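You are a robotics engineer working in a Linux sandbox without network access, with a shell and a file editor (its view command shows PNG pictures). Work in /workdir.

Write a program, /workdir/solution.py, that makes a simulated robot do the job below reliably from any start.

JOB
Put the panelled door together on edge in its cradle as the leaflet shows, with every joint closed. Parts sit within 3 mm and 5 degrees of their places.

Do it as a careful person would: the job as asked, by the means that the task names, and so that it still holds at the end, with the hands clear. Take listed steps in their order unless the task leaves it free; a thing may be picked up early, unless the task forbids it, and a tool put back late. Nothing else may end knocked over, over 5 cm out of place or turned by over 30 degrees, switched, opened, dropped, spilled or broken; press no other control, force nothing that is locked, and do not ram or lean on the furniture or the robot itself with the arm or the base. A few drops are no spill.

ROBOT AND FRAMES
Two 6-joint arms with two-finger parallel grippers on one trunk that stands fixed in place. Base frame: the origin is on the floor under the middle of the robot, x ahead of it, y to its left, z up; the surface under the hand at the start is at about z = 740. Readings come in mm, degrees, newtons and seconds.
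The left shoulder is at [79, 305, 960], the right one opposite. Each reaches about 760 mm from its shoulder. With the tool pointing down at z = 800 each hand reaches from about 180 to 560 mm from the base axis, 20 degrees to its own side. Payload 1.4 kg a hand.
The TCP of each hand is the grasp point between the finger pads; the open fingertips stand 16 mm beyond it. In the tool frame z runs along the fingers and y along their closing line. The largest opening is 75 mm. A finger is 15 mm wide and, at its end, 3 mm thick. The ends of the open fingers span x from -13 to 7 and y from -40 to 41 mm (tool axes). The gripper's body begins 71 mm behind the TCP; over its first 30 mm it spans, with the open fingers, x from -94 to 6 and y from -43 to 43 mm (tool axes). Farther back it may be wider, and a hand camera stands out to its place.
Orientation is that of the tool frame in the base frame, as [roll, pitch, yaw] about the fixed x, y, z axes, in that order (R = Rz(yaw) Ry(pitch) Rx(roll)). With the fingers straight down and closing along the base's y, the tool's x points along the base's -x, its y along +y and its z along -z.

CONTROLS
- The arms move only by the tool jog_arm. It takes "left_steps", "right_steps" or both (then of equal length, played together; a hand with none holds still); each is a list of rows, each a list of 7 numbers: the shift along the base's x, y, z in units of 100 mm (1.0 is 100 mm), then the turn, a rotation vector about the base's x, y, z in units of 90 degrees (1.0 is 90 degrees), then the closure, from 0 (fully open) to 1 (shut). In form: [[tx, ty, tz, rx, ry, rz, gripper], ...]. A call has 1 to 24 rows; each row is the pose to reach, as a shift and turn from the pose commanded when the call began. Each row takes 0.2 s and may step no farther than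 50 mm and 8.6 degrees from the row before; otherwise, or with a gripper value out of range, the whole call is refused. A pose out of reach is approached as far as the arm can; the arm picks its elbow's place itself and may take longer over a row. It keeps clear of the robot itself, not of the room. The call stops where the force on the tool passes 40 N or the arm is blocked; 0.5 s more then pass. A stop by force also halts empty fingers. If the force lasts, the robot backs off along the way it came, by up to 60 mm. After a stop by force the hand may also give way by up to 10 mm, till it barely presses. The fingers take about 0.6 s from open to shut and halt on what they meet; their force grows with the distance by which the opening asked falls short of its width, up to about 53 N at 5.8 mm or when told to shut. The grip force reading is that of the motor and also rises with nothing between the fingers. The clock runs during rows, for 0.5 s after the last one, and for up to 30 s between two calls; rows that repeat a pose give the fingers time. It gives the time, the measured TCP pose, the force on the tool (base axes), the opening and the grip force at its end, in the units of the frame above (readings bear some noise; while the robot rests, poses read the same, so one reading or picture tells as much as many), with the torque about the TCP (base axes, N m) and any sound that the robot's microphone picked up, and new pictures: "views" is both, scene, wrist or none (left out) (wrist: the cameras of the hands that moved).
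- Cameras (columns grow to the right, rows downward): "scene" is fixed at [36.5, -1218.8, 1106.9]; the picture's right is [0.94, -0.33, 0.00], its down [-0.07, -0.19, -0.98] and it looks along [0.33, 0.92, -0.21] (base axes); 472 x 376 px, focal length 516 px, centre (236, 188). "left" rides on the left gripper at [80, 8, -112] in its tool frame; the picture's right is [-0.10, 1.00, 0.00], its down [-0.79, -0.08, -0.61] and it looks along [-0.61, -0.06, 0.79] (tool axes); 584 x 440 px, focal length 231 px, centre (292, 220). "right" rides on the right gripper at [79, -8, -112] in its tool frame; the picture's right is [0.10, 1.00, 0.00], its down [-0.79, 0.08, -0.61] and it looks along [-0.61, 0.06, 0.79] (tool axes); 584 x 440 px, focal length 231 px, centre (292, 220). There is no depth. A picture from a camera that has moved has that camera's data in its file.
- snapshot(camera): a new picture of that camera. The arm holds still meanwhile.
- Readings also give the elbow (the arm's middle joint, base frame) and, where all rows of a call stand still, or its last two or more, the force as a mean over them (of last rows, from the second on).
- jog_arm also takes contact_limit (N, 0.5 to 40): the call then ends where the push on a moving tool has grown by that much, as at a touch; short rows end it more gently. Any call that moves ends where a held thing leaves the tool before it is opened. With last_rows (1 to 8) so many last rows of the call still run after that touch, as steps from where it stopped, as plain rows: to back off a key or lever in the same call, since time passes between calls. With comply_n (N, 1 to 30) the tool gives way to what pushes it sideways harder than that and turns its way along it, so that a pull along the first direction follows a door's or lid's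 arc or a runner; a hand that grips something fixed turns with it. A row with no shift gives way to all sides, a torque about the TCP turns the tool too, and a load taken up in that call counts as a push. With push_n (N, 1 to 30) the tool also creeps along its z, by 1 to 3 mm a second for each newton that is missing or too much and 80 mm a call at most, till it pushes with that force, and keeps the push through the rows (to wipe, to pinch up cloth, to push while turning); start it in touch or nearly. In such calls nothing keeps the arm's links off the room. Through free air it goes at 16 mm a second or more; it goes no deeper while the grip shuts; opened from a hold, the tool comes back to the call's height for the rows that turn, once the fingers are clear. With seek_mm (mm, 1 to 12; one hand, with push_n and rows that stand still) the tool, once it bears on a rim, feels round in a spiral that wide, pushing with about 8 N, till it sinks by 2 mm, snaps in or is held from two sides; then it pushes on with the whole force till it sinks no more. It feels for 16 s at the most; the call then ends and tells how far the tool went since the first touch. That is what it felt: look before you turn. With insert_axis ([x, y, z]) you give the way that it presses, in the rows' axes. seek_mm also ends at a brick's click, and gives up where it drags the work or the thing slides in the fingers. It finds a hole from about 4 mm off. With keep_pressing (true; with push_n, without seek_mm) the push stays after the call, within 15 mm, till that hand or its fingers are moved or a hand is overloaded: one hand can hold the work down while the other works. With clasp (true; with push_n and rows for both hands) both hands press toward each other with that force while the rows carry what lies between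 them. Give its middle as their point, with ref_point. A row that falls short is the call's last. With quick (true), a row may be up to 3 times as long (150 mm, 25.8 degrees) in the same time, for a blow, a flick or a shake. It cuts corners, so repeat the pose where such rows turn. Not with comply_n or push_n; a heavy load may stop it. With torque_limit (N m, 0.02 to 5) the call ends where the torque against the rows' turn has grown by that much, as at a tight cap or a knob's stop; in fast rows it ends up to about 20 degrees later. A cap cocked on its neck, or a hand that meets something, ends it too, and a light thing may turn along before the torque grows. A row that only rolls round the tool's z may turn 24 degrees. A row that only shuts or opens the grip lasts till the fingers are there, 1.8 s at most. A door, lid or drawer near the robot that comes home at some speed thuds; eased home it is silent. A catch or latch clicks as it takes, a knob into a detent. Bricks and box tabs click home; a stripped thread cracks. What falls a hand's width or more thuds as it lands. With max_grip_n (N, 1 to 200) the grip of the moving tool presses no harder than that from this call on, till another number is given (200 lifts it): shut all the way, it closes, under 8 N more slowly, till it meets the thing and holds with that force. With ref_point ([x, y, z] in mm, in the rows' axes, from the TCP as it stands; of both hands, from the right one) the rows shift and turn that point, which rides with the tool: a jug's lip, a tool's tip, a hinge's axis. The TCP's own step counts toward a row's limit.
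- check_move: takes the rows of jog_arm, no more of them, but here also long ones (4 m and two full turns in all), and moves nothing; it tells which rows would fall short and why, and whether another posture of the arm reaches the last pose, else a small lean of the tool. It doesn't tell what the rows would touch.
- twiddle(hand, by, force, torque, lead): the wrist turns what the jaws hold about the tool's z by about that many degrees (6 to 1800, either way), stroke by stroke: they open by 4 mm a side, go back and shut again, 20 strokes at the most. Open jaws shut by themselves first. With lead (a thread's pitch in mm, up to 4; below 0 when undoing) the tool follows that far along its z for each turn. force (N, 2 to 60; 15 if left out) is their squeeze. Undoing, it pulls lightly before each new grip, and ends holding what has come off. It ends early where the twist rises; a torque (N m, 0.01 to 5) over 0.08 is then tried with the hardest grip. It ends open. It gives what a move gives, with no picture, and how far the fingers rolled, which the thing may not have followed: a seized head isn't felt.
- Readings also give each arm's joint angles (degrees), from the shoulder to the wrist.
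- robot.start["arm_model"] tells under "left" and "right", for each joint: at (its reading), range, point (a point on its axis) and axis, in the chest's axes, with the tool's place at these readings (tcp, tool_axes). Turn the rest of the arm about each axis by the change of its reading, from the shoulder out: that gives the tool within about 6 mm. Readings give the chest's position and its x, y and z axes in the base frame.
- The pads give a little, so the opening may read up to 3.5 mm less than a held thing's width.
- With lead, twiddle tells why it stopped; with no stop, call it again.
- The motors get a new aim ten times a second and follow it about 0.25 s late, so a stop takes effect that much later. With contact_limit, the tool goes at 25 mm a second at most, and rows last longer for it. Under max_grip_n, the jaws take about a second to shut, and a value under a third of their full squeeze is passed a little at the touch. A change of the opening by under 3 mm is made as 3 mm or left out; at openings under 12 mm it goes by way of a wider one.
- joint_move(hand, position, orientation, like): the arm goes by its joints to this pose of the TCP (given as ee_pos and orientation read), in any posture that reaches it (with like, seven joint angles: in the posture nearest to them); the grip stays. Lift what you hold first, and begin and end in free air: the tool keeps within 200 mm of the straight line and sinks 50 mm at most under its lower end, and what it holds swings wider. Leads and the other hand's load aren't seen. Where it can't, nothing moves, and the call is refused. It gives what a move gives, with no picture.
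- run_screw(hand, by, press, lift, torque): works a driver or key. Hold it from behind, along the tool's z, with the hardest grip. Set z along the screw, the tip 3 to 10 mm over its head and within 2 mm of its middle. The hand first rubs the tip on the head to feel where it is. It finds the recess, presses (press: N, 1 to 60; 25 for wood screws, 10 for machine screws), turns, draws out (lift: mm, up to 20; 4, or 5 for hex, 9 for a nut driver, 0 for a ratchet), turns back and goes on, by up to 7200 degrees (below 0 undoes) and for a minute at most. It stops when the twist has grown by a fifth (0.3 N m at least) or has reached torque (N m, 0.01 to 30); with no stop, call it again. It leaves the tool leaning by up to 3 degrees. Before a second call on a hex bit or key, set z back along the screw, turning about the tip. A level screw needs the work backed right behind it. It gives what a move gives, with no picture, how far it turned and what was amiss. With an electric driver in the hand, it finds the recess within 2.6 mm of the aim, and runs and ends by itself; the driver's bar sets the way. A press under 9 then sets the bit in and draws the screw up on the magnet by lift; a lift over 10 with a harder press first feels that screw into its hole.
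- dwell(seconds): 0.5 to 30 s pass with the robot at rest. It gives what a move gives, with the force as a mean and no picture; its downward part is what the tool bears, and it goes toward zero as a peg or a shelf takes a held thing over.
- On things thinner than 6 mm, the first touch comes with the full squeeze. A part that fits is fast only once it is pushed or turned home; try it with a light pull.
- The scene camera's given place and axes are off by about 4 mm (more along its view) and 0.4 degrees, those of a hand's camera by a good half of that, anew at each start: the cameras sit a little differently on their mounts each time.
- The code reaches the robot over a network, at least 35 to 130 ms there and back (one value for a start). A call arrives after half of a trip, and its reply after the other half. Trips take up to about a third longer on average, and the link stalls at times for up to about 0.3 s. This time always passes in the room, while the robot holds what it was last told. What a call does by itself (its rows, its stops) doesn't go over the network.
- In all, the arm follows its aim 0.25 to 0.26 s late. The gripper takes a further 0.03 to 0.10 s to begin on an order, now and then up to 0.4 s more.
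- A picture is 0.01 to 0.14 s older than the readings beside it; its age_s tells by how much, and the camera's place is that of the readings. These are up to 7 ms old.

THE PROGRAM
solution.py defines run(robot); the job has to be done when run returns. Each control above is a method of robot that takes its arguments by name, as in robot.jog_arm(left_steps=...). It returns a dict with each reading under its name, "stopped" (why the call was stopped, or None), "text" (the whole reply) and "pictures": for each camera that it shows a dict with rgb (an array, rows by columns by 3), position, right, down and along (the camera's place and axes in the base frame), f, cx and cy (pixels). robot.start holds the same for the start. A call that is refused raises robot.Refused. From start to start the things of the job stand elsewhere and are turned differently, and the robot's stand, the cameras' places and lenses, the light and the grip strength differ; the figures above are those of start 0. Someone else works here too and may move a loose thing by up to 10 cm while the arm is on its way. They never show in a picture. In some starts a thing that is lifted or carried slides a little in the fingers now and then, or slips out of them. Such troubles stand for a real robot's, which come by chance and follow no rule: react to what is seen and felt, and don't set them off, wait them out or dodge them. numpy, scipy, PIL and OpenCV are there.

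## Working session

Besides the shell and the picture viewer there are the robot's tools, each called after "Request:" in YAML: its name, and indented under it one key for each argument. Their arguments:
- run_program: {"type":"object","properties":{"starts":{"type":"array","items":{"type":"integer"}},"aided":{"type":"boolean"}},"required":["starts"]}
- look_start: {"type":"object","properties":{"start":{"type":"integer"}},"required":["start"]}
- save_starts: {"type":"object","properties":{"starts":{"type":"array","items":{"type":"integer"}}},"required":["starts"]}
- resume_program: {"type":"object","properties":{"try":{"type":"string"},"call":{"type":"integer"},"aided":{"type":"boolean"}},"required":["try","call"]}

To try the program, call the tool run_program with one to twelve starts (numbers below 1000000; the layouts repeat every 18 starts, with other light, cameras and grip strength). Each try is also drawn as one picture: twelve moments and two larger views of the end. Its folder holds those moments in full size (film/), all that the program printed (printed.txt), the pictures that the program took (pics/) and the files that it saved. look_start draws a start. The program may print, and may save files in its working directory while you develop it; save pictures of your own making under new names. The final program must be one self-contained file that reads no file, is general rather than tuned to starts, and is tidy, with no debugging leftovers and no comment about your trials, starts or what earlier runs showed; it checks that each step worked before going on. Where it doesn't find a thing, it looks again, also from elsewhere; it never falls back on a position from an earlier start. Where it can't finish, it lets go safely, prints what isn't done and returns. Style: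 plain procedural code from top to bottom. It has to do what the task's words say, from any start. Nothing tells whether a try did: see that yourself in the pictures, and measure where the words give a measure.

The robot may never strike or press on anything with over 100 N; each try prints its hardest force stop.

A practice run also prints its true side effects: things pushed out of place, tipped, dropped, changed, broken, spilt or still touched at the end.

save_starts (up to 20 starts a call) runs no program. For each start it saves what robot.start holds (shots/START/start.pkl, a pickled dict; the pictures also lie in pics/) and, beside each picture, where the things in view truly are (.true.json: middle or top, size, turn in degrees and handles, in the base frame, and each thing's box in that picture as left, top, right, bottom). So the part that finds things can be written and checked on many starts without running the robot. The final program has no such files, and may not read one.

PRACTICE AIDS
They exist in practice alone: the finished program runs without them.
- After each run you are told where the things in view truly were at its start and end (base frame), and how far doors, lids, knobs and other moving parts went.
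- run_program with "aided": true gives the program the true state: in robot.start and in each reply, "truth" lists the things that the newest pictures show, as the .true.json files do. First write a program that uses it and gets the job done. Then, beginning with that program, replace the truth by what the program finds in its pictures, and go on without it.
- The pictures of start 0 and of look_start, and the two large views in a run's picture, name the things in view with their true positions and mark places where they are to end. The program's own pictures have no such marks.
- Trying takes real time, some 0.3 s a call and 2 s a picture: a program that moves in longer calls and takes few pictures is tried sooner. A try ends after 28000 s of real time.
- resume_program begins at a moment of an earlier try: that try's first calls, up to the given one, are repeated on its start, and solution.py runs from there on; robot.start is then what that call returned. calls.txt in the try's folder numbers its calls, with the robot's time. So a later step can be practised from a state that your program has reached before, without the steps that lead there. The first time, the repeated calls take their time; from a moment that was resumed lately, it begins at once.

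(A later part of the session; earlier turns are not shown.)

```bash
cd /workdir; cat src/b_see.py src/c_world.py
```

```text
# ---------------------------------------------------------------- edges of box models in a picture

GAMMA = 2.2


def blocks(boxes, stuff="robot"):
    """A body made of boxes (x0, x1, y0, y1, z0, z1)."""
    boxes = np.array(boxes, float).reshape(-1, 3, 2)
    return {"low": boxes.min(-1), "high": boxes.max(-1), "stuff": stuff}


def solid(boxes, stuff, rims=(), blunt=np.inf):
    """A body with points along its edges and along further rims, none farther than blunt from z = 0."""
    model = blocks(boxes, stuff)
    lines = [(np.array(a, float), np.array(b, float), False) for a, b in rims]
    for low, high in zip(model["low"], model["high"]):
        for k in range(3):
            for a, b in ((low, low), (low, high), (high, low), (high, high)):
                corner = np.where(np.arange(3) == (k + 1) % 3, a, b)
                lines.append((np.where(np.arange(3) == k, low, corner), np.where(np.arange(3) == k, high, corner), True))
    found = []
    for start, end, boxed in lines:
        length = np.linalg.norm(end - start)
        t = (end - start) / length
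        s = np.arange(0.5, length, 1.0)
        P = start + s[:, None] * t
        keep = np.abs(P[:, 2]) < blunt
        if boxed:
            u, v = np.roll(t, 1) * 0.02, np.roll(t, 2) * 0.02
            Q = P[:, None, None] + np.array([u + v, u - v, v - u, -u - v])[:, None]
            keep &= np.all((Q > model["low"]) & (Q < model["high"]), -1).any(-1).sum(-1) % 2 == 1
        found.append((P[keep], np.tile(t, (keep.sum(), 1)), np.minimum(s, length - s)[keep]))
    model["points"], model["tangents"], model["room"] = (np.concatenate(a) for a in zip(*found))
    return model


def gripper_mask(hand, opening, shape):
    """Where a hand's camera sees its own gripper."""
    s = np.clip(opening / 75.0, 0, 1)
    outlines = [([(291, 187), (292, 210), (290, 335), (245, 335), (221, 299), (228, 279), (279, 213)],
                 [(230, 192), (236, 210), (235, 335), (187, 350), (123, 305), (135, 287), (215, 215)]),
                ([(292, 187), (304, 212), (350, 270), (366, 316), (345, 360), (303, 300), (291, 200)],
                 [(357, 182), (377, 206), (452, 259), (488, 307), (440, 364), (367, 300), (353, 195)]),
                ([(188, 305), (360, 298), (360, 340), (180, 340)], [(300, 300), (480, 290), (440, 340), (300, 340)]),
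                ([(187, 335), (428, 326), (438, 386), (383, 441), (224, 441), (186, 398), (173, 378)],) * 2]
    mask = np.zeros(shape[:2], np.uint8)
    for shut, wide in outlines:
        cv2.fillPoly(mask, [np.round((1 - s) * np.array(shut) + s * np.array(wide)).astype(np.int32)], 1)
    mask = cv2.dilate(mask, cv2.getStructuringElement(cv2.MORPH_ELLIPSE, (19, 19)))
    return (mask if hand == "left" else mask[:, ::-1]) > 0


def camera_pose(picture):
    u, _, vt = np.linalg.svd(np.array([picture["right"], picture["down"], picture["along"]]).T)
    return pose(u @ vt, picture["position"])


def project(view, X):
    return view["f"] * X[..., :2] / np.maximum(X[..., 2:], 1.0) + view["centre"]


def cast(scene, rays):
    """Depth, index of the thing and face normal where rays from the camera first meet the scene."""
    depth, thing, normal = np.full(len(rays), np.inf), np.full(len(rays), -1), np.zeros((len(rays), 3))
    for k, (model, T) in enumerate(scene):
        origin = -T[:3, :3].T @ T[:3, 3]
        d = 1.0 / (rays @ T[:3, :3] + 1e-12)[:, None]
        a, b = (model["low"] - origin) * d, (model["high"] - origin) * d
        near = np.minimum(a, b)
        enter = near.max(-1)
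        enter[(enter > np.maximum(a, b).min(-1)) | (enter < 0)] = np.inf
        box = enter.argmin(1)
        first = enter[np.arange(len(rays)), box]
        hit = np.flatnonzero(first < depth)
        depth[hit], thing[hit] = first[hit], k
        normal[hit] = T[:3, :3].T[near[hit, box[hit]].argmax(-1)]
    return depth, thing, normal


def visible_edges(view, scene, wanted, spacing=5.0):
    """Points on the edges that should show. The scene lists (model, pose in the camera's frame)."""
    height, width = view["mask"].shape
    found = []
    for k in wanted:
        model, T = scene[k]
        X, t = apply(T, model["points"]), model["tangents"] @ T[:3, :3].T
        uv = project(view, X)
        step = project(view, X + t) - uv
        speed = np.linalg.norm(step, axis=1) + 1e-9
        i = np.flatnonzero((X[:, 2] > 15) & np.all((uv > 4) & (uv < (width - 5, height - 5)), 1)
                           & (model["room"] * speed > 1.5))
        i = i[~view["mask"][uv[i, 1].astype(int), uv[i, 0].astype(int)]]
        i = i[np.diff(np.floor(np.cumsum(speed[i]) / spacing), prepend=-1) > 0]
        found.append((np.full(len(i), k), i, X[i], uv[i], step[i] / speed[i, None]))
    thing, index, X, uv, along = (np.concatenate(a) for a in zip(*found))
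    across = np.c_[-along[:, 1], along[:, 0]]
    pixels = np.vstack([uv, uv - 1.2 * across, uv + 1.2 * across])
    depth, hit, normal = cast(scene, np.c_[(pixels - view["centre"]) / view["f"], np.ones(len(pixels))])
    depth, hit, normal = depth.reshape(3, -1), hit.reshape(3, -1), normal.reshape(3, -1, 3)
    stuff = np.array([m["stuff"] for m, _ in scene] + [""])[hit]
    alike = (stuff[1] == stuff[2]) & (np.abs((normal[1] * normal[2]).sum(1)) > 0.9)
    rim = np.abs(depth[1] - X[:, 2]) + np.abs(depth[2] - X[:, 2]) < 0.1 * X[:, 2]
    keep = (depth[0] > X[:, 2] - 0.7) & ((hit[1] == thing) | (hit[2] == thing)) & (~alike | rim)
    keep &= (stuff[1] != "robot") & (stuff[2] != "robot")
    outward = (hit[2] < 0).astype(float) - (hit[1] < 0)
    edges = {"thing": thing, "index": index, "X": X, "uv": uv, "across": across, "outward": outward}
    return {key: value[keep] for key, value in edges.items()}


def edge_profiles(view, edges, reach):
    """How much of an edge the picture shows at each half pixel across the expected edges."""
    s = np.arange(-reach - 0.5, reach + 0.51, 0.5)
    across = edges["across"]
    along = np.c_[across[:, 1], -across[:, 0]]
    grid = (edges["uv"][:, None] + s[:, None] * across[:, None]).astype(np.float32)
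    strips = [cv2.remap(view["light"], grid + np.float32(a * along[:, None]), None, cv2.INTER_CUBIC,
                        borderMode=cv2.BORDER_REPLICATE) for a in (-1.6, 0.0, 1.6)]
    light = sum(strips) / 3
    colour = 255 * np.maximum(light, 0) ** (1 / GAMMA)
    gradient = np.linalg.norm(light[:, 2:] - light[:, :-2], axis=-1)
    contrast = np.linalg.norm(colour[:, 4:] - colour[:, :-4], axis=-1) / (1.2 + colour[:, 2:-2].mean(-1) / 55)
    redness = (colour[..., 0] - colour[..., 1]) / (colour.sum(-1) + 40)
    redness = np.pad(redness, ((0, 0), (3, 3)), "edge")
    drop = (redness[:, :-8] - redness[:, 8:]) * edges["outward"][:, None]
    trust = np.where(edges["outward"][:, None] != 0, np.clip(0.6 + 14 * drop, 0.05, 1.2), 0.8)
    hidden = cv2.remap(view["mask"].astype(np.uint8), grid[:, 1:-1].copy(), None, cv2.INTER_NEAREST,
                       borderMode=cv2.BORDER_CONSTANT, borderValue=1) > 0
    left, middle, right = gradient[:, :-2], gradient[:, 1:-1], gradient[:, 2:]
    peak = (middle > left) & (middle >= right) & (contrast > 3) & ~hidden[:, 1:-1]
    peak &= middle > 0.3 * cv2.dilate(gradient, np.ones((1, 9), np.uint8))[:, 1:-1]
    place = s[2:-2] + 0.25 * (left - right) / np.minimum(left - 2 * middle + right, -1e-9) * peak
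    strength = peak * trust[:, 1:-1] * contrast ** 2 / (contrast ** 2 + 100)
    return place, strength


def nearest_edges(place, strength, blur):
    """For each expected offset, the offset of the likeliest edge and how well it fits."""
    rows = np.arange(len(place))[:, None]
    top = np.argsort(-strength, 1)[:, :8]
    at, weight = place[rows, top], strength[rows, top]
    s = (np.arange(place.shape[1]) - (place.shape[1] - 1) / 2) * 0.5
    fit = weight[:, None] / (1 + ((at[:, None] - s[:, None]) / blur) ** 2) ** 2
    best = fit.argmax(-1)
    return at[rows, best], fit.max(-1)


def edge_jacobian(view, edges):
    """Pixels across each edge per mm of shift and per degree of turn about the camera, in its axes."""
    X, n = edges["X"], edges["across"]
    g = np.c_[n, -(n * X[:, :2]).sum(1) / X[:, 2]] * (view["f"] / X[:, 2:])
    return np.c_[g, np.radians(np.cross(X, g))]


def align(view, edges, J, known, tries, reach):
    """The best change of unit-variance parameters, now at known, for edges that move by J per unit of them."""
    place, strength = edge_profiles(view, edges, reach)
    rows = np.arange(len(J))
    spread = np.percentile(np.linalg.norm(J, axis=1), 80)
    E = np.random.default_rng(0).normal(size=(tries, J.shape[1])) * min(1.1, reach / 2.5 / spread)
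    E[0] = 0
    for blur in [b for b in (6.0, 3.0) if b < reach / 2] + [1.6, 0.9]:
        at, fit = nearest_edges(place, strength, blur)
        for _ in range(4):
            cell = np.round(2 * E @ J.T + (place.shape[1] - 1) / 2).astype(int)
            inside = (cell >= 0) & (cell < place.shape[1])
            cell = np.clip(cell, 0, place.shape[1] - 1)
            target, quality = at[rows, cell], fit[rows, cell] * inside
            weight = quality / (0.7 * blur) ** 2
            score = quality.sum(1) - 0.5 * ((E + known) ** 2).sum(1)
            H = (J.T * weight[:, None]) @ J + np.eye(J.shape[1])
            E = np.linalg.solve(H, ((weight * target) @ J - known)[..., None])[..., 0]
        order = np.argsort(-score)
        result = E[order[0]], H[order[0]], quality[order[0]]
        E = E[order[:max(1, len(E) // 2)]]
    return result


def sample(view, image, X):
    """An image's values at points of the camera's frame, and whether the camera sees there."""
    uv = project(view, X).astype(np.float32).reshape(-1, X.shape[-2], 2)
    values = cv2.remap(image, uv, None, cv2.INTER_LINEAR)
    hidden = cv2.remap(view["mask"].astype(np.uint8), uv, None, cv2.INTER_NEAREST, borderValue=1)
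    return values.reshape(X.shape[:-1] + image.shape[2:]), (hidden.reshape(X.shape[:-1]) == 0) & (X[..., 2] > 10)


# ---------------------------------------------------------------- the things, and what is known of them and the arms

TABLE = 740.0
BOTH = (1, -1)
STILE_RIMS = np.array([((x * half, s * y0, 18), (x * half, s * y1, 18)) for x in BOTH for s in BOTH
                       for half, y0, y1 in ((4.2, 0, 8.5), (3.3, 8.5, 112), (4.2, 112, 132))]
                      + [((-4.2, s * 132, 18), (4.2, s * 132, 18)) for s in BOTH])
MODELS = {
    "cradle": solid([(-40, 40, -170, 170, 0, 12)] + [(-26, 26, s * 140.5, s * 156, 12, 34) for s in BOTH]
                    + [(x * 10.5, x * 26, s * 96, s * 140.5, 12, 34) for x in BOTH for s in BOTH], "beech"),
    "bottom stile": solid([(-10, 10, -140, 140, -18, 18)], "ash", STILE_RIMS),
    "top stile": solid([(-10, 10, -140, 140, -18, 18)], "ash", -STILE_RIMS),
    "rail": solid([(-10, 10, -18, 18, -69, 69)] + [(-4, 4, -10, 10, s * 69, s * 87) for s in BOTH], "ash",
                  [((x * 3.3, -18, -69), (x * 3.3, -18, 69)) for x in BOTH], 85),
    "muntin": solid([(-10, 10, -16, 16, -69, 69)] + [(-4, 4, -8.5, 8.5, s * 69, s * 87) for s in BOTH], "ash",
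                    [((x * 3.3, s * 16, -69), (x * 3.3, s * 16, 69)) for x in BOTH for s in BOTH], 85),
    "panel": solid([(-3, 3, -50, 50, -75, 75), (-5.5, 5.5, -36, 36, -58, 58)], "walnut"),
    "holder": solid([(-48, 48, -65, 65, 0, 25)], "beech"),
    "leaflet": solid([(0, 1, -210, 210, 0, 305)], "paper"),
}
KINDS = {name: name.removeprefix("first ").removeprefix("second ") for name in (
    "cradle", "bottom stile", "top stile", "first rail", "second rail", "muntin", "holder", "first panel",
    "second panel", "leaflet")}
STILES = ("bottom stile", "top stile")
RAILS = ("first rail", "second rail")
STICKS = RAILS + ("muntin",)
PANELS = ("first panel", "second panel")

# Each arm's errors: joint offsets, backlash, scatter from move to move, bending per N m, its foot, its camera.
OFFSET, PLAY, WOBBLE, BENDING, FOOT, MOUNT = (slice(6 * k, 6 * k + 6) for k in range(6))
ARM_MEAN = np.r_[np.zeros(6), -0.15, -0.04, 0, 0, -0.1, -0.1, np.zeros(6), 0, 0.02, 0, 0.3, 0.2, 0, np.zeros(12)]
ARM_SIGMA = np.r_[[1.8] * 6, [0.08] * 6, 0.06, 0.07, 0.07, 0.1, 0.1, 0.1, 0, 0.05, 0.05, 0.25, 0.25, 0,
                  3, 3, 3, 1.0, 1.0, 0, 2, 2, 3, 0.25, 0.25, 0.25]
ARM_AT = {"left": np.arange(36), "right": np.arange(36, 72)}
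THING_AT = {name: np.arange(6) + 72 + 6 * k for k, name in enumerate(KINDS)}
STATES = 72 + 6 * len(KINDS)
STIFFNESS = np.radians([80.0, 80.0, 80.0, 10.0, 10.0, 10.0])
FRICTION = np.array([0.35, 1.0, 0.95, 0.8, 0.7, 0.75])


def new_state(robot):
    S = SimpleNamespace(robot=robot, things={}, arms={}, missing=set(KINDS), in_holder=set(PANELS), done=[], looks=0,
                        left_end=400.0, x=np.zeros(STATES), P=np.zeros((STATES, STATES)))
    for hand in HANDS:
        at = ARM_AT[hand]
        S.x[at], S.P[at, at] = ARM_MEAN, ARM_SIGMA ** 2
        q, picture = ik(hand, read_pose(robot.start, hand)), robot.start["pictures"][hand]
        lens = {"f": picture["f"], "centre": np.array([picture["cx"], picture["cy"]]) - 0.5, "shape": np.shape(picture["rgb"])}
        S.arms[hand] = SimpleNamespace(q=q, aim=q, side=np.zeros(6), lash=np.zeros(6), sag=np.zeros(6),
                                       friction=FRICTION.copy(), closure=0.0, width=robot.start[hand + "_width"], holds=None,
                                       mount=inv(fk(hand, q)) @ camera_pose(picture), lens=lens)
    return S


def note_posture(S, hand, q):
    arm, at = S.arms[hand], ARM_AT[hand][WOBBLE]
    if np.abs(q - arm.q).max() > 0.25:
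        S.x[at] = S.P[at] = S.P[:, at] = 0
        S.P[at, at] = ARM_SIGMA[WOBBLE] ** 2
    arm.lash = np.where(np.abs(q - arm.q) > 2, arm.side, np.clip(arm.lash + (q - arm.q) / 0.16, -1, 1))
    arm.q = q


def take_readings(S, reply):
    for hand, arm in S.arms.items():
        note_posture(S, hand, ik(hand, read_pose(reply, hand)))
        arm.width = reply[hand + "_width"]


def foot_pose(S, hand):
    foot = pose(None, (60.0, 300.0 * SIDE[hand], 900.0))
    return foot @ twist(S.x[ARM_AT[hand]][FOOT]) @ inv(foot), foot


def bent(S, hand, q):
    """True joint angles for these readings."""
    errors = S.x[ARM_AT[hand]]
    return q + errors[OFFSET] + errors[BENDING] * gravity(hand, q)


def solve(S, hand, T):
    """The joint readings at which the tool truly has these poses."""
    true = ik(hand, inv(foot_pose(S, hand)[0]) @ T)
    return 2 * true - bent(S, hand, true)


def strain(S, hand):
    """Torque (N m) with which each joint presses on the work."""
    arm = S.arms[hand]
    beyond = arm.aim - arm.q - arm.sag
    return STIFFNESS * (beyond - np.clip(beyond, -1.3 * FRICTION, 1.3 * FRICTION))


def hand_state(S, hand):
    """The tool's true pose, and how it moves with each error."""
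    arm, at = S.arms[hand], ARM_AT[hand]
    errors = S.x[at]
    load = gravity(hand, arm.q) - strain(S, hand)
    q = arm.q + errors[OFFSET] + errors[PLAY] * arm.lash + errors[WOBBLE] + errors[BENDING] * load
    base, foot = foot_pose(S, hand)
    J = adjoint(base) @ jacobian(hand, q, np.zeros(3))
    rows = np.zeros((6, STATES))
    rows[:, at[:30]] = np.hstack([J, J * arm.lash, J, J * load, adjoint(foot)])
    return base @ fk(hand, q), rows


def thing_state(S, name):
    thing = S.things[name]
    T, rows = hand_state(S, thing.hand) if thing.hand else (pose(), np.zeros((6, STATES)))
    T = T @ thing.T @ twist(S.x[THING_AT[name]])
    rows[:, THING_AT[name]] = adjoint(T)
    return T, rows


def camera_state(S, view):
    T, rows = hand_state(S, view["hand"])
    at = ARM_AT[view["hand"]][MOUNT]
    T = T @ S.arms[view["hand"]].mount @ twist(S.x[at])
    rows[:, at] = adjoint(T)
    return T, rows


def hand_pose(S, hand):
    return hand_state(S, hand)[0]


def where(S, name):
    return thing_state(S, name)[0]


def loosen(S, name, sigma, frame=None):
    """Allows for an unknown shift and turn of a thing, in the given frame or in base axes about its middle."""
    T = where(S, name)
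    A = adjoint(inv(T) @ (pose(None, T[:3, 3]) if frame is None else frame)) * sigma
    S.P[np.ix_(THING_AT[name], THING_AT[name])] += A @ A.T


def define(S, name, T, sigma, rows=0.0, hand=None, frame=None):
    """Gives a thing a pose whose error follows the rows, and is otherwise as large as sigma."""
    carrier, carried = hand_state(S, hand) if hand else (pose(), np.zeros((6, STATES)))
    F = np.eye(STATES)
    F[THING_AT[name]] = adjoint(inv(T)) @ (rows - carried)
    S.P, S.x[THING_AT[name]] = F @ S.P @ F.T, 0
    S.things[name] = SimpleNamespace(T=inv(carrier) @ T, hand=hand)
    loosen(S, name, sigma, frame)


def gripper_body(width):
    steps = ((-13, 6, 9, 16), (-19, 9, 1, 9), (-27, 12, -8, 1), (-38, 15, -18, -8), (-52, 18, -29, -18),
             (-72, 22, -42, -29), (-94, 28, -71, -42))
    boxes = [(x, 7, s * width / 2, s * (width / 2 + y), z0, z1) for x, y, z0, z1 in steps for s in BOTH]
    return blocks(boxes + [(-94, 8, -48, 48, -101, -61), (-79, -9, -36, 36, -200, -101), (-9, 105, -24, 24, -141, -106)])


def arm_bodies(S, hand, q=None):
    """An arm as boxes: gripper, wrist, forearm and upper arm."""
    points, axes, T = chain(hand, bent(S, hand, S.arms[hand].q if q is None else q))
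    base = foot_pose(S, hand)[0]
    bodies = [(gripper_body(S.arms[hand].width), base @ T)]
    for k in (3, 2, 1):
        along = points[k + 1] - points[k]
        length = np.linalg.norm(along)
        R = np.array([along / length, axes[1], np.cross(along / length, axes[1])]).T
        bodies.append((blocks([(-35, length + 35, -45, 45, -40, 72 if k == 3 else 40)]), base @ pose(R, points[k])))
    return bodies


def scene_from(S, view, C):
    """The known things, then the other arm, in the frame of the camera at C."""
    bodies = [(MODELS[KINDS[name]], where(S, name)) for name in S.things] + arm_bodies(S, OTHER[view["hand"]])
    return [(model, inv(C) @ T) for model, T in bodies]


def fit(S, view, names, limit=40):
    """Fits the named things to a picture. Gives the new x and P, and each thing's count and quality of edges."""
    start, order = S.x, list(S.things)
    values, vectors = np.linalg.eigh(S.P)
    root, e = vectors * np.sqrt(np.maximum(values, 0)), np.zeros(STATES)
    result = start, S.P, {}
    for step in range(5):
        C, camera_rows = camera_state(S, view)
        edges = visible_edges(view, scene_from(S, view, C), [order.index(name) for name in names], 5.0 if step else 7.0)
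        if len(edges["uv"]) < 10:
            break
        pixels, A = edge_jacobian(view, edges) @ adjoint(inv(C)), np.zeros((len(edges["uv"]), STATES))
        for name in names:
            own = edges["thing"] == order.index(name)
            A[own] = pixels[own] @ ((thing_state(S, name)[1] - camera_rows) @ root)
        values, vectors = np.linalg.eigh(A.T @ A)
        V = vectors[:, -max(1, (values > 0.02).sum()):]
        reach = int(np.clip(3 * np.percentile(np.linalg.norm(A, axis=1), 80), 4, (limit, 8, 4, 4, 4)[step]))
        change, H, quality = align(view, edges, A @ V, e @ V, 1 if reach == 4 else reach ** 2 // 6, reach)
        e = V @ (e @ V + change)
        S.x = start + root @ e
        gain = root @ V
        seen = {name: quality[edges["thing"] == order.index(name)] for name in names}
        result = (S.x, S.P - gain @ (np.eye(len(H)) - np.linalg.inv(H)) @ gain.T,
                  {name: (len(q), q.mean()) for name, q in seen.items() if len(q)})
        if step and np.abs(A @ V @ change).max() < 0.7:
            break
    S.x = start
    return result
```

```bash
cd /workdir; cat src/d_move.py src/f_grasp.py
```

```text
# ---------------------------------------------------------------- keeping clear of things, and moving

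FIXTURES = blocks([(100, 1100, -1100, 1100, 600, TABLE), (-150, 155, -460, 460, 600, 865), (-45, 45, -45, 45, 865, 1700)]
                  + [(15, 105, s * 255, s * 345, 865, 1000) for s in BOTH])
JOINT_WEIGHT = np.array([1.0, 1.0, 0.8, 0.6, 0.5, 0.3])
UNREACHED = "can't reach there"


class Trouble(Exception):
    """A step that didn't work out."""


class NoWay(Trouble):
    """A place that a hand can't get to."""


@cache
def hand_balls(width):
    """Balls (x, y, z, radius) that make up a gripper with this opening."""
    balls = [(x, y, -76, 15) for x in (-80, -55, -30, -6) for y in (-30, 0, 30)]
    balls += [(-44, 0, -105, 42), (-44, 0, -135, 36), (-44, 0, -166, 48), (88, 0, -123, 24), (50, 0, -123, 10)]
    for z in np.linspace(14, -68, 8):
        far = np.interp(z, (-58, 14), (-91, -11))
        for x in np.linspace(far, 5, int((5 - far) / 15) + 2):
            balls += [(x, s * (width / 2 + y), z, 2) for s in BOTH for y in (2, np.interp(z, (-58, 14), (25, 3)))]
    return np.array(balls, float)


def part_balls(name, T):
    model = MODELS[KINDS[name]]
    sizes = np.ceil((model["high"][0] - model["low"][0]) / 14).astype(int) + 1
    grid = np.meshgrid(*map(np.linspace, model["low"][0], model["high"][0], np.where(sizes > 3, sizes, 2)))
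    tips = np.vstack([model["low"], model["high"]])
    points = apply(T, np.vstack([np.stack(grid, -1).reshape(-1, 3), tips]))
    return np.c_[points, np.zeros(len(points))]


def as_boxes(bodies):
    frames = np.concatenate([inv(T @ pose(None, (m["low"] + m["high"]) / 2)) for m, T in bodies])
    return frames.astype(np.float32), np.concatenate([(m["high"] - m["low"]) / 2 for m, _ in bodies]).astype(np.float32)


def obstacles(S, hand=None, skip=None, extra=()):
    """Boxes to keep clear of: the room, the things, and with a wide berth a hand's fellow and further arm bodies."""
    names = [name for name in S.things if name != skip and S.things[name].hand in (None, OTHER.get(hand))]
    arms = [({"low": model["low"] - 28, "high": model["high"] + 28}, T)
            for model, T in list(extra) + (arm_bodies(S, OTHER[hand]) if hand else [])]
    beyond = blocks([(100, 1100, S.left_end, 1200, 600, TABLE + 115)])
    return as_boxes([(FIXTURES, pose()), (beyond, pose())] + [(MODELS[KINDS[name]], where(S, name)) for name in names] + arms)


def box_distances(boxes, points):
    frames, halves = boxes
    local = (points.astype(np.float32) @ frames[:, :3, :3].reshape(-1, 3).T).reshape(points.shape[:-1] + (-1, 3))
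    out = np.abs(local + frames[:, :3, 3]) - halves
    x, y, z = np.moveaxis(np.maximum(out, 0), -1, 0)
    return np.sqrt(x * x + y * y + z * z) + np.minimum(np.maximum(np.maximum(out[..., 0], out[..., 1]), out[..., 2]), 0)


def gap(balls, T, boxes):
    return (box_distances(boxes, apply(T, balls[:, :3])).min(-1) - balls[:, 3]).min(-1)


def clearance(S, hand, Q, balls, boxes):
    """How near the arm, with these balls on its tool, comes to the boxes in each posture."""
    points, axes, T = chain(hand, bent(S, hand, np.atleast_2d(Q)))
    upper, fore = (points[:, k, None] + np.linspace(0, 1, 5)[:, None] * (points[:, k + 1] - points[:, k])[:, None] for k in (1, 2))
    hand_points = apply(T, balls[:, :3])
    motor = points[:, 4:5] + 42 * SIDE[hand] * axes[:, 4:5]
    centres = apply(foot_pose(S, hand)[0], np.concatenate([hand_points, upper[:, 2:4], fore, motor], 1))
    radii = np.r_[balls[:, 3], 40, 40, 55, 45, 45, 45, 52, 36]
    near = box_distances(boxes, centres[:, np.r_[0:len(balls):7, -8:0]]).min((0, 1)) < 170
    near[0] = True
    own = np.linalg.norm(hand_points[:, :, None] - upper[:, None], axis=-1).min(-1) - balls[:, 3] - 40
    return np.minimum((box_distances((boxes[0][near], boxes[1][near]), centres).min(-1) - radii).min(-1), own.min(-1))


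def carried_balls(S, hand):
    arm = S.arms[hand]
    if arm.holds is None:
        return hand_balls(round(arm.width))
    return np.vstack([hand_balls(round(arm.width)), part_balls(arm.holds, inv(hand_pose(S, hand)) @ where(S, arm.holds))])


def steps_between(hand, a, b, shift, turn):
    """Postures on the joints' straight way from a to b, which move the tool by no more than shift and turn each."""
    T = fk(hand, np.linspace(a, b, 13))
    step = max(np.linalg.norm(np.diff(T[:, :3, 3], axis=0), axis=1).max() / shift,
               np.linalg.norm(turn_of(T[1:] @ inv(T[:-1])), axis=1).max() / turn)
    return np.linspace(a, b, int(12 * step) + 2)[1:]


def way_out(S, hand, q):
    """Postures on the roomiest straight way from a narrow place to free air."""
    balls, boxes, T = carried_balls(S, hand), obstacles(S, hand), fk(hand, bent(S, hand, q))
    ways = []
    for direction in np.stack(np.meshgrid((-1, -0.3, 0, 0.3, 1), (-1, -0.3, 0, 0.3, 1), (0.01, 1)), -1).reshape(-1, 3):
        Q = solve(S, hand, shifted(T, np.arange(0, 200, 8)[:, None] * direction / np.linalg.norm(direction)))
        rooms = np.where(leeway(Q) > 0, clearance(S, hand, np.nan_to_num(Q), balls, boxes), -99)
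        ways += [(rooms[:n].min() + min(rooms[n - 1], 28) / 5 - n / 50, [q, *Q[1:n]]) for n in range(1, len(Q))]
    return max(ways, key=lambda way: way[0])[1]


def route(S, hand, start, goal, margin):
    """Postures that lead from the start to the goal through free air, if there are any."""
    balls, boxes = carried_balls(S, hand), obstacles(S, hand)
    ends = np.array([start, goal])
    room = clearance(S, hand, ends, balls, boxes)

    def free(a, b):
        Q = steps_between(hand, a, b, 16, 4)
        away = np.linalg.norm((Q[:, None] - ends) * JOINT_WEIGHT, axis=-1)
        return np.all(clearance(S, hand, Q, balls, boxes) > np.minimum(room - 2 + margin ** 2 / 480 * away, margin).min(1))

    if free(start, goal):
        return [goal]
    rng = np.random.default_rng(margin)
    moves = [(-back, 0, up) for back in (0, 60, 120) for up in (0, 40, 90, 150, 220)][1:]
    lifted = [solve(S, hand, shifted(T, np.array(moves))) for T in fk(hand, bent(S, hand, ends))]
    spread = start + rng.random((240, 1)) * (goal - start) + rng.normal(size=(240, 6)) * 22 * rng.random((240, 1)) ** 0.5
    nodes = np.vstack(lifted + [spread])
    nodes = nodes[leeway(nodes) > 3]
    nodes = np.vstack([ends, nodes[np.concatenate([clearance(S, hand, Q, balls, boxes) for Q in np.array_split(nodes, 8)]) > margin + 4]])
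    cost = np.linalg.norm((nodes[:, None] - nodes) * JOINT_WEIGHT, axis=-1) ** 1.1 + 8
    checked = set()
    for _ in range(250):
        length, after = dijkstra(cost, indices=1, return_predecessors=True)
        if length[0] > 1e5:
            break
        path = [0]
        while path[-1] != 1:
            path.append(after[path[-1]])
        blocked = next(((a, b) for a, b in zip(path, path[1:])
                        if (a, b) not in checked and not (free(nodes[a], nodes[b]) and not checked.add((a, b)))), None)
        if blocked is None:
            return list(nodes[path[1:]])
        cost[blocked] = cost[blocked[::-1]] = 1e6
    return []


def send(S, hand, aims, **options):
    """Plays joint aims as rows of tool poses. Tells why the hand stopped, if it did."""
    arm = S.arms[hand]
    aims = np.clip(aims, Q_LOW + 0.3, Q_HIGH - 0.3)
    Q = np.vstack([steps_between(hand, a, b, 45, 7.8) for a, b in zip([arm.aim, *aims], aims)])
    for some in np.array_split(Q, (len(Q) + 23) // 24):
        A, T = fk(hand, arm.aim), fk(hand, some)
        rows = np.c_[(T[:, :3, 3] - A[:3, 3]) / 100, turn_of(T @ inv(A)) / 90, np.full(len(T), arm.closure)]
        reply = S.robot.jog_arm(**{hand + "_steps": rows.tolist()}, **options)
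        arm.aim = some[-1]
        take_readings(S, reply)
        if reply["stopped"] or "out of reach" in reply["text"]:
            for each in [h for h in HANDS if h == hand or f"({h} hand)" in reply["text"]]:
                S.arms[each].aim = S.arms[each].q
            return reply["stopped"] or UNREACHED
    return None


def lead(S, hand, Q):
    """Aims that carry the joints through these postures against their friction."""
    arm = S.arms[hand]
    last, aims = arm.q, []
    friction = arm.friction * np.interp(np.abs(Q - arm.q).max(0), (1, 3), (0.75, 1))
    for q in Q:
        moves = np.abs(q - last) > 0.1
        arm.side, last = np.where(moves, np.sign(q - last), arm.side), np.where(moves, q, last)
        aims.append(q + arm.sag + arm.side * friction)
    return np.array(aims)


def move(S, hand, Q):
    """Goes through postures in free air, and learns how far the joints stay behind."""
    arm = S.arms[hand]
    far = np.abs(Q[-1] - arm.q) > 2
    stopped = send(S, hand, lead(S, hand, np.array([*Q, Q[-1], Q[-1]])))
    if stopped:
        raise (NoWay if stopped == UNREACHED else Trouble)(f"the {hand} hand {stopped}")
    behind = np.clip(Q[-1] - arm.q, -1.5, 1.5)
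    arm.sag = np.clip(arm.sag + np.where(far, 0.6, 0.35) * behind, -2.5, 2.5)
    arm.friction = np.clip(arm.friction + 0.12 * far * arm.side * behind, 0.7 * FRICTION, 1.4 * FRICTION)


def travel(S, hand, goal):
    """Takes a free way to a posture."""
    if leeway(goal) <= 0:
        raise NoWay(f"the {hand} hand {UNREACHED}")
    Q, out, back = [S.arms[hand].q], [], []
    way = route(S, hand, Q[0], goal, 24)
    if not way:
        out, back = way_out(S, hand, Q[0]), way_out(S, hand, goal)[::-1]
        way = route(S, hand, out[-1], back[0], 24) or route(S, hand, out[-1], back[0], 12)
    if not way:
        raise NoWay(f"there is no free way for the {hand} hand")
    for q in out[1:] + way + back[1:]:
        Q += [*steps_between(hand, Q[-1], q, 32, 6.5), q]
    move(S, hand, Q[1:])


def postures(S, hand, poses):
    """Readings for these true tool poses, exact near the present one."""
    Q = solve(S, hand, np.array([hand_pose(S, hand), *poses]))
    Q = Q[1:] + S.arms[hand].q - Q[0]
    if not leeway(Q).min() > -1.5:
        raise NoWay(f"the {hand} hand can't reach there")
    return Q


def line(A, B, step):
    """Poses on the straight way from A to B, about step mm apart."""
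    length = np.linalg.norm(B[:3, 3] - A[:3, 3]) + 3 * np.linalg.norm(turn_of(B @ inv(A)))
    return [between(A, B, s) for s in np.linspace(0, 1, int(length / step) + 2)[1:]]


def glide(S, hand, T, step=8.0):
    move(S, hand, postures(S, hand, line(hand_pose(S, hand), T, step)))


def settle(S, hand, T, within=1.2, point=(0, 0, 0)):
    """Glides to a pose, and corrects till a point of the tool's frame is that near to its place."""
    for _ in range(4):
        now = hand_pose(S, hand)
        if np.linalg.norm(apply(now, point) - apply(T, point)) < within and np.linalg.norm(turn_of(now @ inv(T))) < 1.0:
            break
        glide(S, hand, T)


def set_fingers(S, hand, opening):
    arm = S.arms[hand]
    arm.closure = float(np.clip(1 - opening / 75, 0, 1))
    return send(S, hand, [arm.aim] * 3)


# ---------------------------------------------------------------- choosing grasps

FLIPS = [pose(rot(180 * axis)) for axis in (0 * EZ, EZ, EY, EX)]
SAME_LOOK = {"bottom stile": FLIPS[:2], "top stile": FLIPS[:2], "rail": FLIPS[::2], "muntin": FLIPS, "panel": FLIPS}
GRIP_WIDTH = {"bottom stile": 20, "top stile": 20, "rail": 36, "muntin": 32, "panel": 11}
DEPTH = {"bottom stile": 22, "top stile": 18, "rail": 18, "muntin": 18, "panel": 144}
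LEAN = {"bottom stile": 14, "panel": 11}
HANDOVER_COST = 3.0


def foot_of(name):
    """The middle of a part's lower end."""
    return MODELS[KINDS[name]]["low"].min(0) * EZ


def backed(T, distance):
    return T @ pose(None, (0, 0, -distance))


def withdrawn(kind, T):
    """Where a hand goes that has let go of a part in the door."""
    return backed(T, 28) if kind in ("rail", "muntin") else shifted(backed(T, 15), 30 * EZ)


@cache
def grasp_list(kind):
    """Tool poses in a part's frame, and how little each is liked."""
    if kind == "panel":
        found = [(tool((0, y, z), yaw, tilt), abs(y) / 40 + abs(52 - z) / 30 + abs(tilt - 20) / 80)
                 for yaw in (90, -90) for tilt in range(-90, 101, 5) for y in range(-40, 41, 10) for z in (66, 52, 36, 15)]
    elif kind in ("rail", "muntin"):
        found = [(pose(rot(yaw * EZ)) @ tool((7 - np.dot((11, 16), rot(tilt * EZ)[:2, 0]), 0, z), 0, tilt),
                  abs(z + 15) / 30 + abs(tilt - 68) / 20)
                 for yaw in (0, 180) for tilt in range(45, 101, 5) for z in range(-45, 58, 14)]
    else:
        found = [(tool((0, y, z), yaw, tilt), abs(y) / 25 + abs(tilt) / 25 + z / 20)
                 for yaw in (90, -90) for tilt in range(-30, 81, 5) for y in range(-108, 109, 18) for z in (3, 10)]
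    G, dislike = np.array([G for G, _ in found]), np.array([cost for _, cost in found])
    fits = gap(hand_balls(GRIP_WIDTH[kind] + 12), G, as_boxes([(MODELS[kind], pose())])) > 3
    return G[fits], dislike[fits]


def awkward(S, hand, T):
    """A cost for each run of tool poses that grows near the joints' limits; infinite beyond them."""
    room = leeway(solve(S, hand, T)).min(-1)
    return np.where(room > 2, np.maximum(18 - room, 0) ** 2 / 50, np.inf)


def clumsy(S, hand, T):
    """A cost for each tool pose that grows as the arm nears a singular posture, where it follows badly."""
    J = jacobian(hand, solve(S, hand, T), T[:, :3, 3]) * np.repeat((0.0573, 0.1), 3)[:, None]
    return (np.maximum(0.032 - np.linalg.svd(J, compute_uv=False)[:, -1], 0) / 0.01) ** 2


def crowded(T, boxes):
    """An infinite cost for each tool pose where the gripper's bulk has no room."""
    balls = hand_balls(0)
    return np.where(gap(balls[balls[:, 3] > 5], T, boxes) > 2, 0, np.inf) if len(T) else 0


def pick_poses(T):
    return np.stack([T, backed(T, 22), backed(T, 45), shifted(T, 30 * EZ)], -3)


def takings(S, name, hand, T, boxes):
    """The cost of each grasp under each flip of a part at T, and a test of whether the hand has room for it."""
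    kind = KINDS[name]
    G, dislike = grasp_list(kind)
    poses = pick_poses(T @ np.array(SAME_LOOK[kind])[:, None] @ G)

    @cache
    def has_room(flip, k):
        Q = solve(S, hand, poses[flip, k, :3])
        return np.all(clearance(S, hand, Q, hand_balls(GRIP_WIDTH[kind] + 18), boxes) > (0.5, 3, 6))

    cost = awkward(S, hand, poses)
    cost[np.isfinite(cost)] += crowded(poses[np.isfinite(cost), 0], boxes)
    return cost, has_room


def puttings(S, name, hand, goal):
    """The cost of each grasp at the goal, and how far over its seat each has to let go (None: no room at all)."""
    kind = KINDS[name]
    G, dislike = grasp_list(kind)
    boxes, balls = obstacles(S, skip=name), hand_balls(GRIP_WIDTH[kind] + 10)

    ups = np.linspace(0, DEPTH[kind], 13 if kind == "panel" else 3)
    highest = ups[5] if kind == "panel" else 0

    @cache
    def height(k):
        T = shifted(goal @ G[k], ups[:, None] * EZ)
        Q = solve(S, hand, np.array([*T, *withdrawn(kind, T)]))
        going, leaving = ((leeway(Q) > 2) & (clearance(S, hand, np.nan_to_num(Q), balls, boxes) > 5)).reshape(2, -1)
        return next((up for n, up in enumerate(ups) if up <= highest and going[n:].all() and leaving[n]), None)

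    entry = turned(shifted(goal, (DEPTH[kind] + 10) * EZ), -LEAN.get(kind, 0) * EY, apply(goal, foot_of(name)) + DEPTH[kind] * EZ)
    poses = np.stack([shifted(goal, highest * EZ) @ G, shifted(goal, (DEPTH[kind] + 6) * EZ) @ G, shifted(entry, 16 * EZ) @ G], 1)
    cost = dislike + awkward(S, hand, poses)
    some = np.isfinite(cost)
    cost[some] += clumsy(S, hand, poses[some, 1]) + crowded(poses[some, 0], boxes)
    return cost, height


def cheapest(cost, test, count):
    """Indices of the lowest costs that pass the test."""
    order = (np.unravel_index(k, cost.shape) for k in np.argsort(cost, None)[:min(500, np.isfinite(cost).sum())])
    return list(islice((index for index in order if test(*index)), count))


def plan_direct(S, name, hand, goal):
    """The best grasp that takes a part straight to its goal."""
    kind = KINDS[name]
    G = grasp_list(kind)[0]
    take_cost, has_room = takings(S, name, hand, where(S, name), obstacles(S))
    put_cost, height = puttings(S, name, hand, goal)
    return [SimpleNamespace(cost=take_cost[flip, k] + put_cost[k] + height(k) / 25, taker=hand, putter=hand, goal=goal,
                            take=SAME_LOOK[kind][flip] @ G[k], flip=SAME_LOOK[kind][flip], put=G[k], height=height(k))
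            for flip, k in cheapest(take_cost + put_cost, lambda flip, k: height(k) is not None and has_room(flip, k), 12)]


@cache
def meeting_places():
    points = np.random.default_rng(0).uniform((230, -120, 950), (470, 120, 1270), (5000, 3))
    return pose(Rot.random(len(points), random_state=0).as_matrix(), points)


def plan_handover(S, name, taker, goal, held=None):
    """The best grasps and place to pass a part from the hand that takes it to the other, which puts it in."""
    kind, putter, places = KINDS[name], OTHER[taker], meeting_places()
    G, dislike = grasp_list(kind)
    flips = SAME_LOOK[kind]
    takes = [(0.0, held)]
    if held is None:
        take_cost, has_room = takings(S, name, taker, where(S, name), obstacles(S))
        takes = [(take_cost[flip, k] + dislike[k] / 4, flips[flip] @ G[k]) for flip, k in cheapest(take_cost, has_room, 120)]
        takes = takes[::len(takes) // 45 + 1]
    put_cost, height = puttings(S, name, putter, goal)
    puts = sorted((put_cost[k] + height(k) / 25, k) for k, in cheapest(put_cost, lambda k: height(k) is not None, 60))
    puts = [(cost, flip, k) for cost, k in puts[:100 // len(flips)] for flip in flips]
    if not takes or not puts:
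        return []

    def strained(hand, T):
        room = np.minimum(leeway(ik(hand, places @ T)), leeway(ik(hand, places @ backed(T, 60))))
        return np.where(room > 9, np.maximum(32 - room, 0) ** 2 / 250, np.inf)

    second = np.array([flip @ G[k] for _, flip, k in puts])
    giving = np.array([cost + strained(taker, T) + (places[:, 2, 3] - 950) / 300 for cost, T in takes])
    getting = np.array([put[0] + strained(putter, T) for put, T in zip(puts, second)])
    balls, body = hand_balls(GRIP_WIDTH[kind] + 18), gripper_body(GRIP_WIDTH[kind] + 18)
    apart = np.array([gap(balls, second, as_boxes([(body, T)])) for _, T in takes])
    place = np.array([(costs + getting).argmin(1) for costs in giving])
    cost = np.take_along_axis(giving, place, 1) + getting[np.arange(len(puts)), place]
    cost += np.where(apart > 6, np.maximum(22 - apart, 0) / 8, np.inf)
    boxes = obstacles(S, skip=name)

    def has_space(i, j):
        Q, R = (solve(S, hand, np.array([backed(places[place[i, j]] @ T, d) for d in (0, 30, 60)]))
                for hand, T in ((taker, takes[i][1]), (putter, second[j])))
        return (min(leeway(Q).min(), leeway(R).min()) > 5
                and clearance(S, taker, Q, np.vstack([balls, part_balls(name, inv(takes[i][1]))]), boxes).min() > 30
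                and clearance(S, putter, R, balls, boxes).min() > 30
                and clearance(S, putter, R, balls, as_boxes(arm_bodies(S, taker, Q[0])[1:])).min() > 30
                and clearance(S, taker, Q, balls, as_boxes(arm_bodies(S, putter, R[0])[1:])).min() > 30)

    return [SimpleNamespace(cost=cost[i, j] + HANDOVER_COST, taker=taker, putter=putter, goal=goal, take=takes[i][1],
                            flip=puts[j][1], put=G[puts[j][2]], height=height(puts[j][2]), place=places[place[i, j]])
            for i, j in cheapest(cost, has_space, 1)]


def plan_part(S, name, goal):
    plans = [plan for hand in HANDS for plan in plan_direct(S, name, hand, goal)]
    if min((plan.cost for plan in plans), default=np.inf) > HANDOVER_COST + 1:
        plans += [plan for hand in HANDS for plan in plan_handover(S, name, hand, goal)]
    return min(plans, key=lambda plan: plan.cost, default=None)
```

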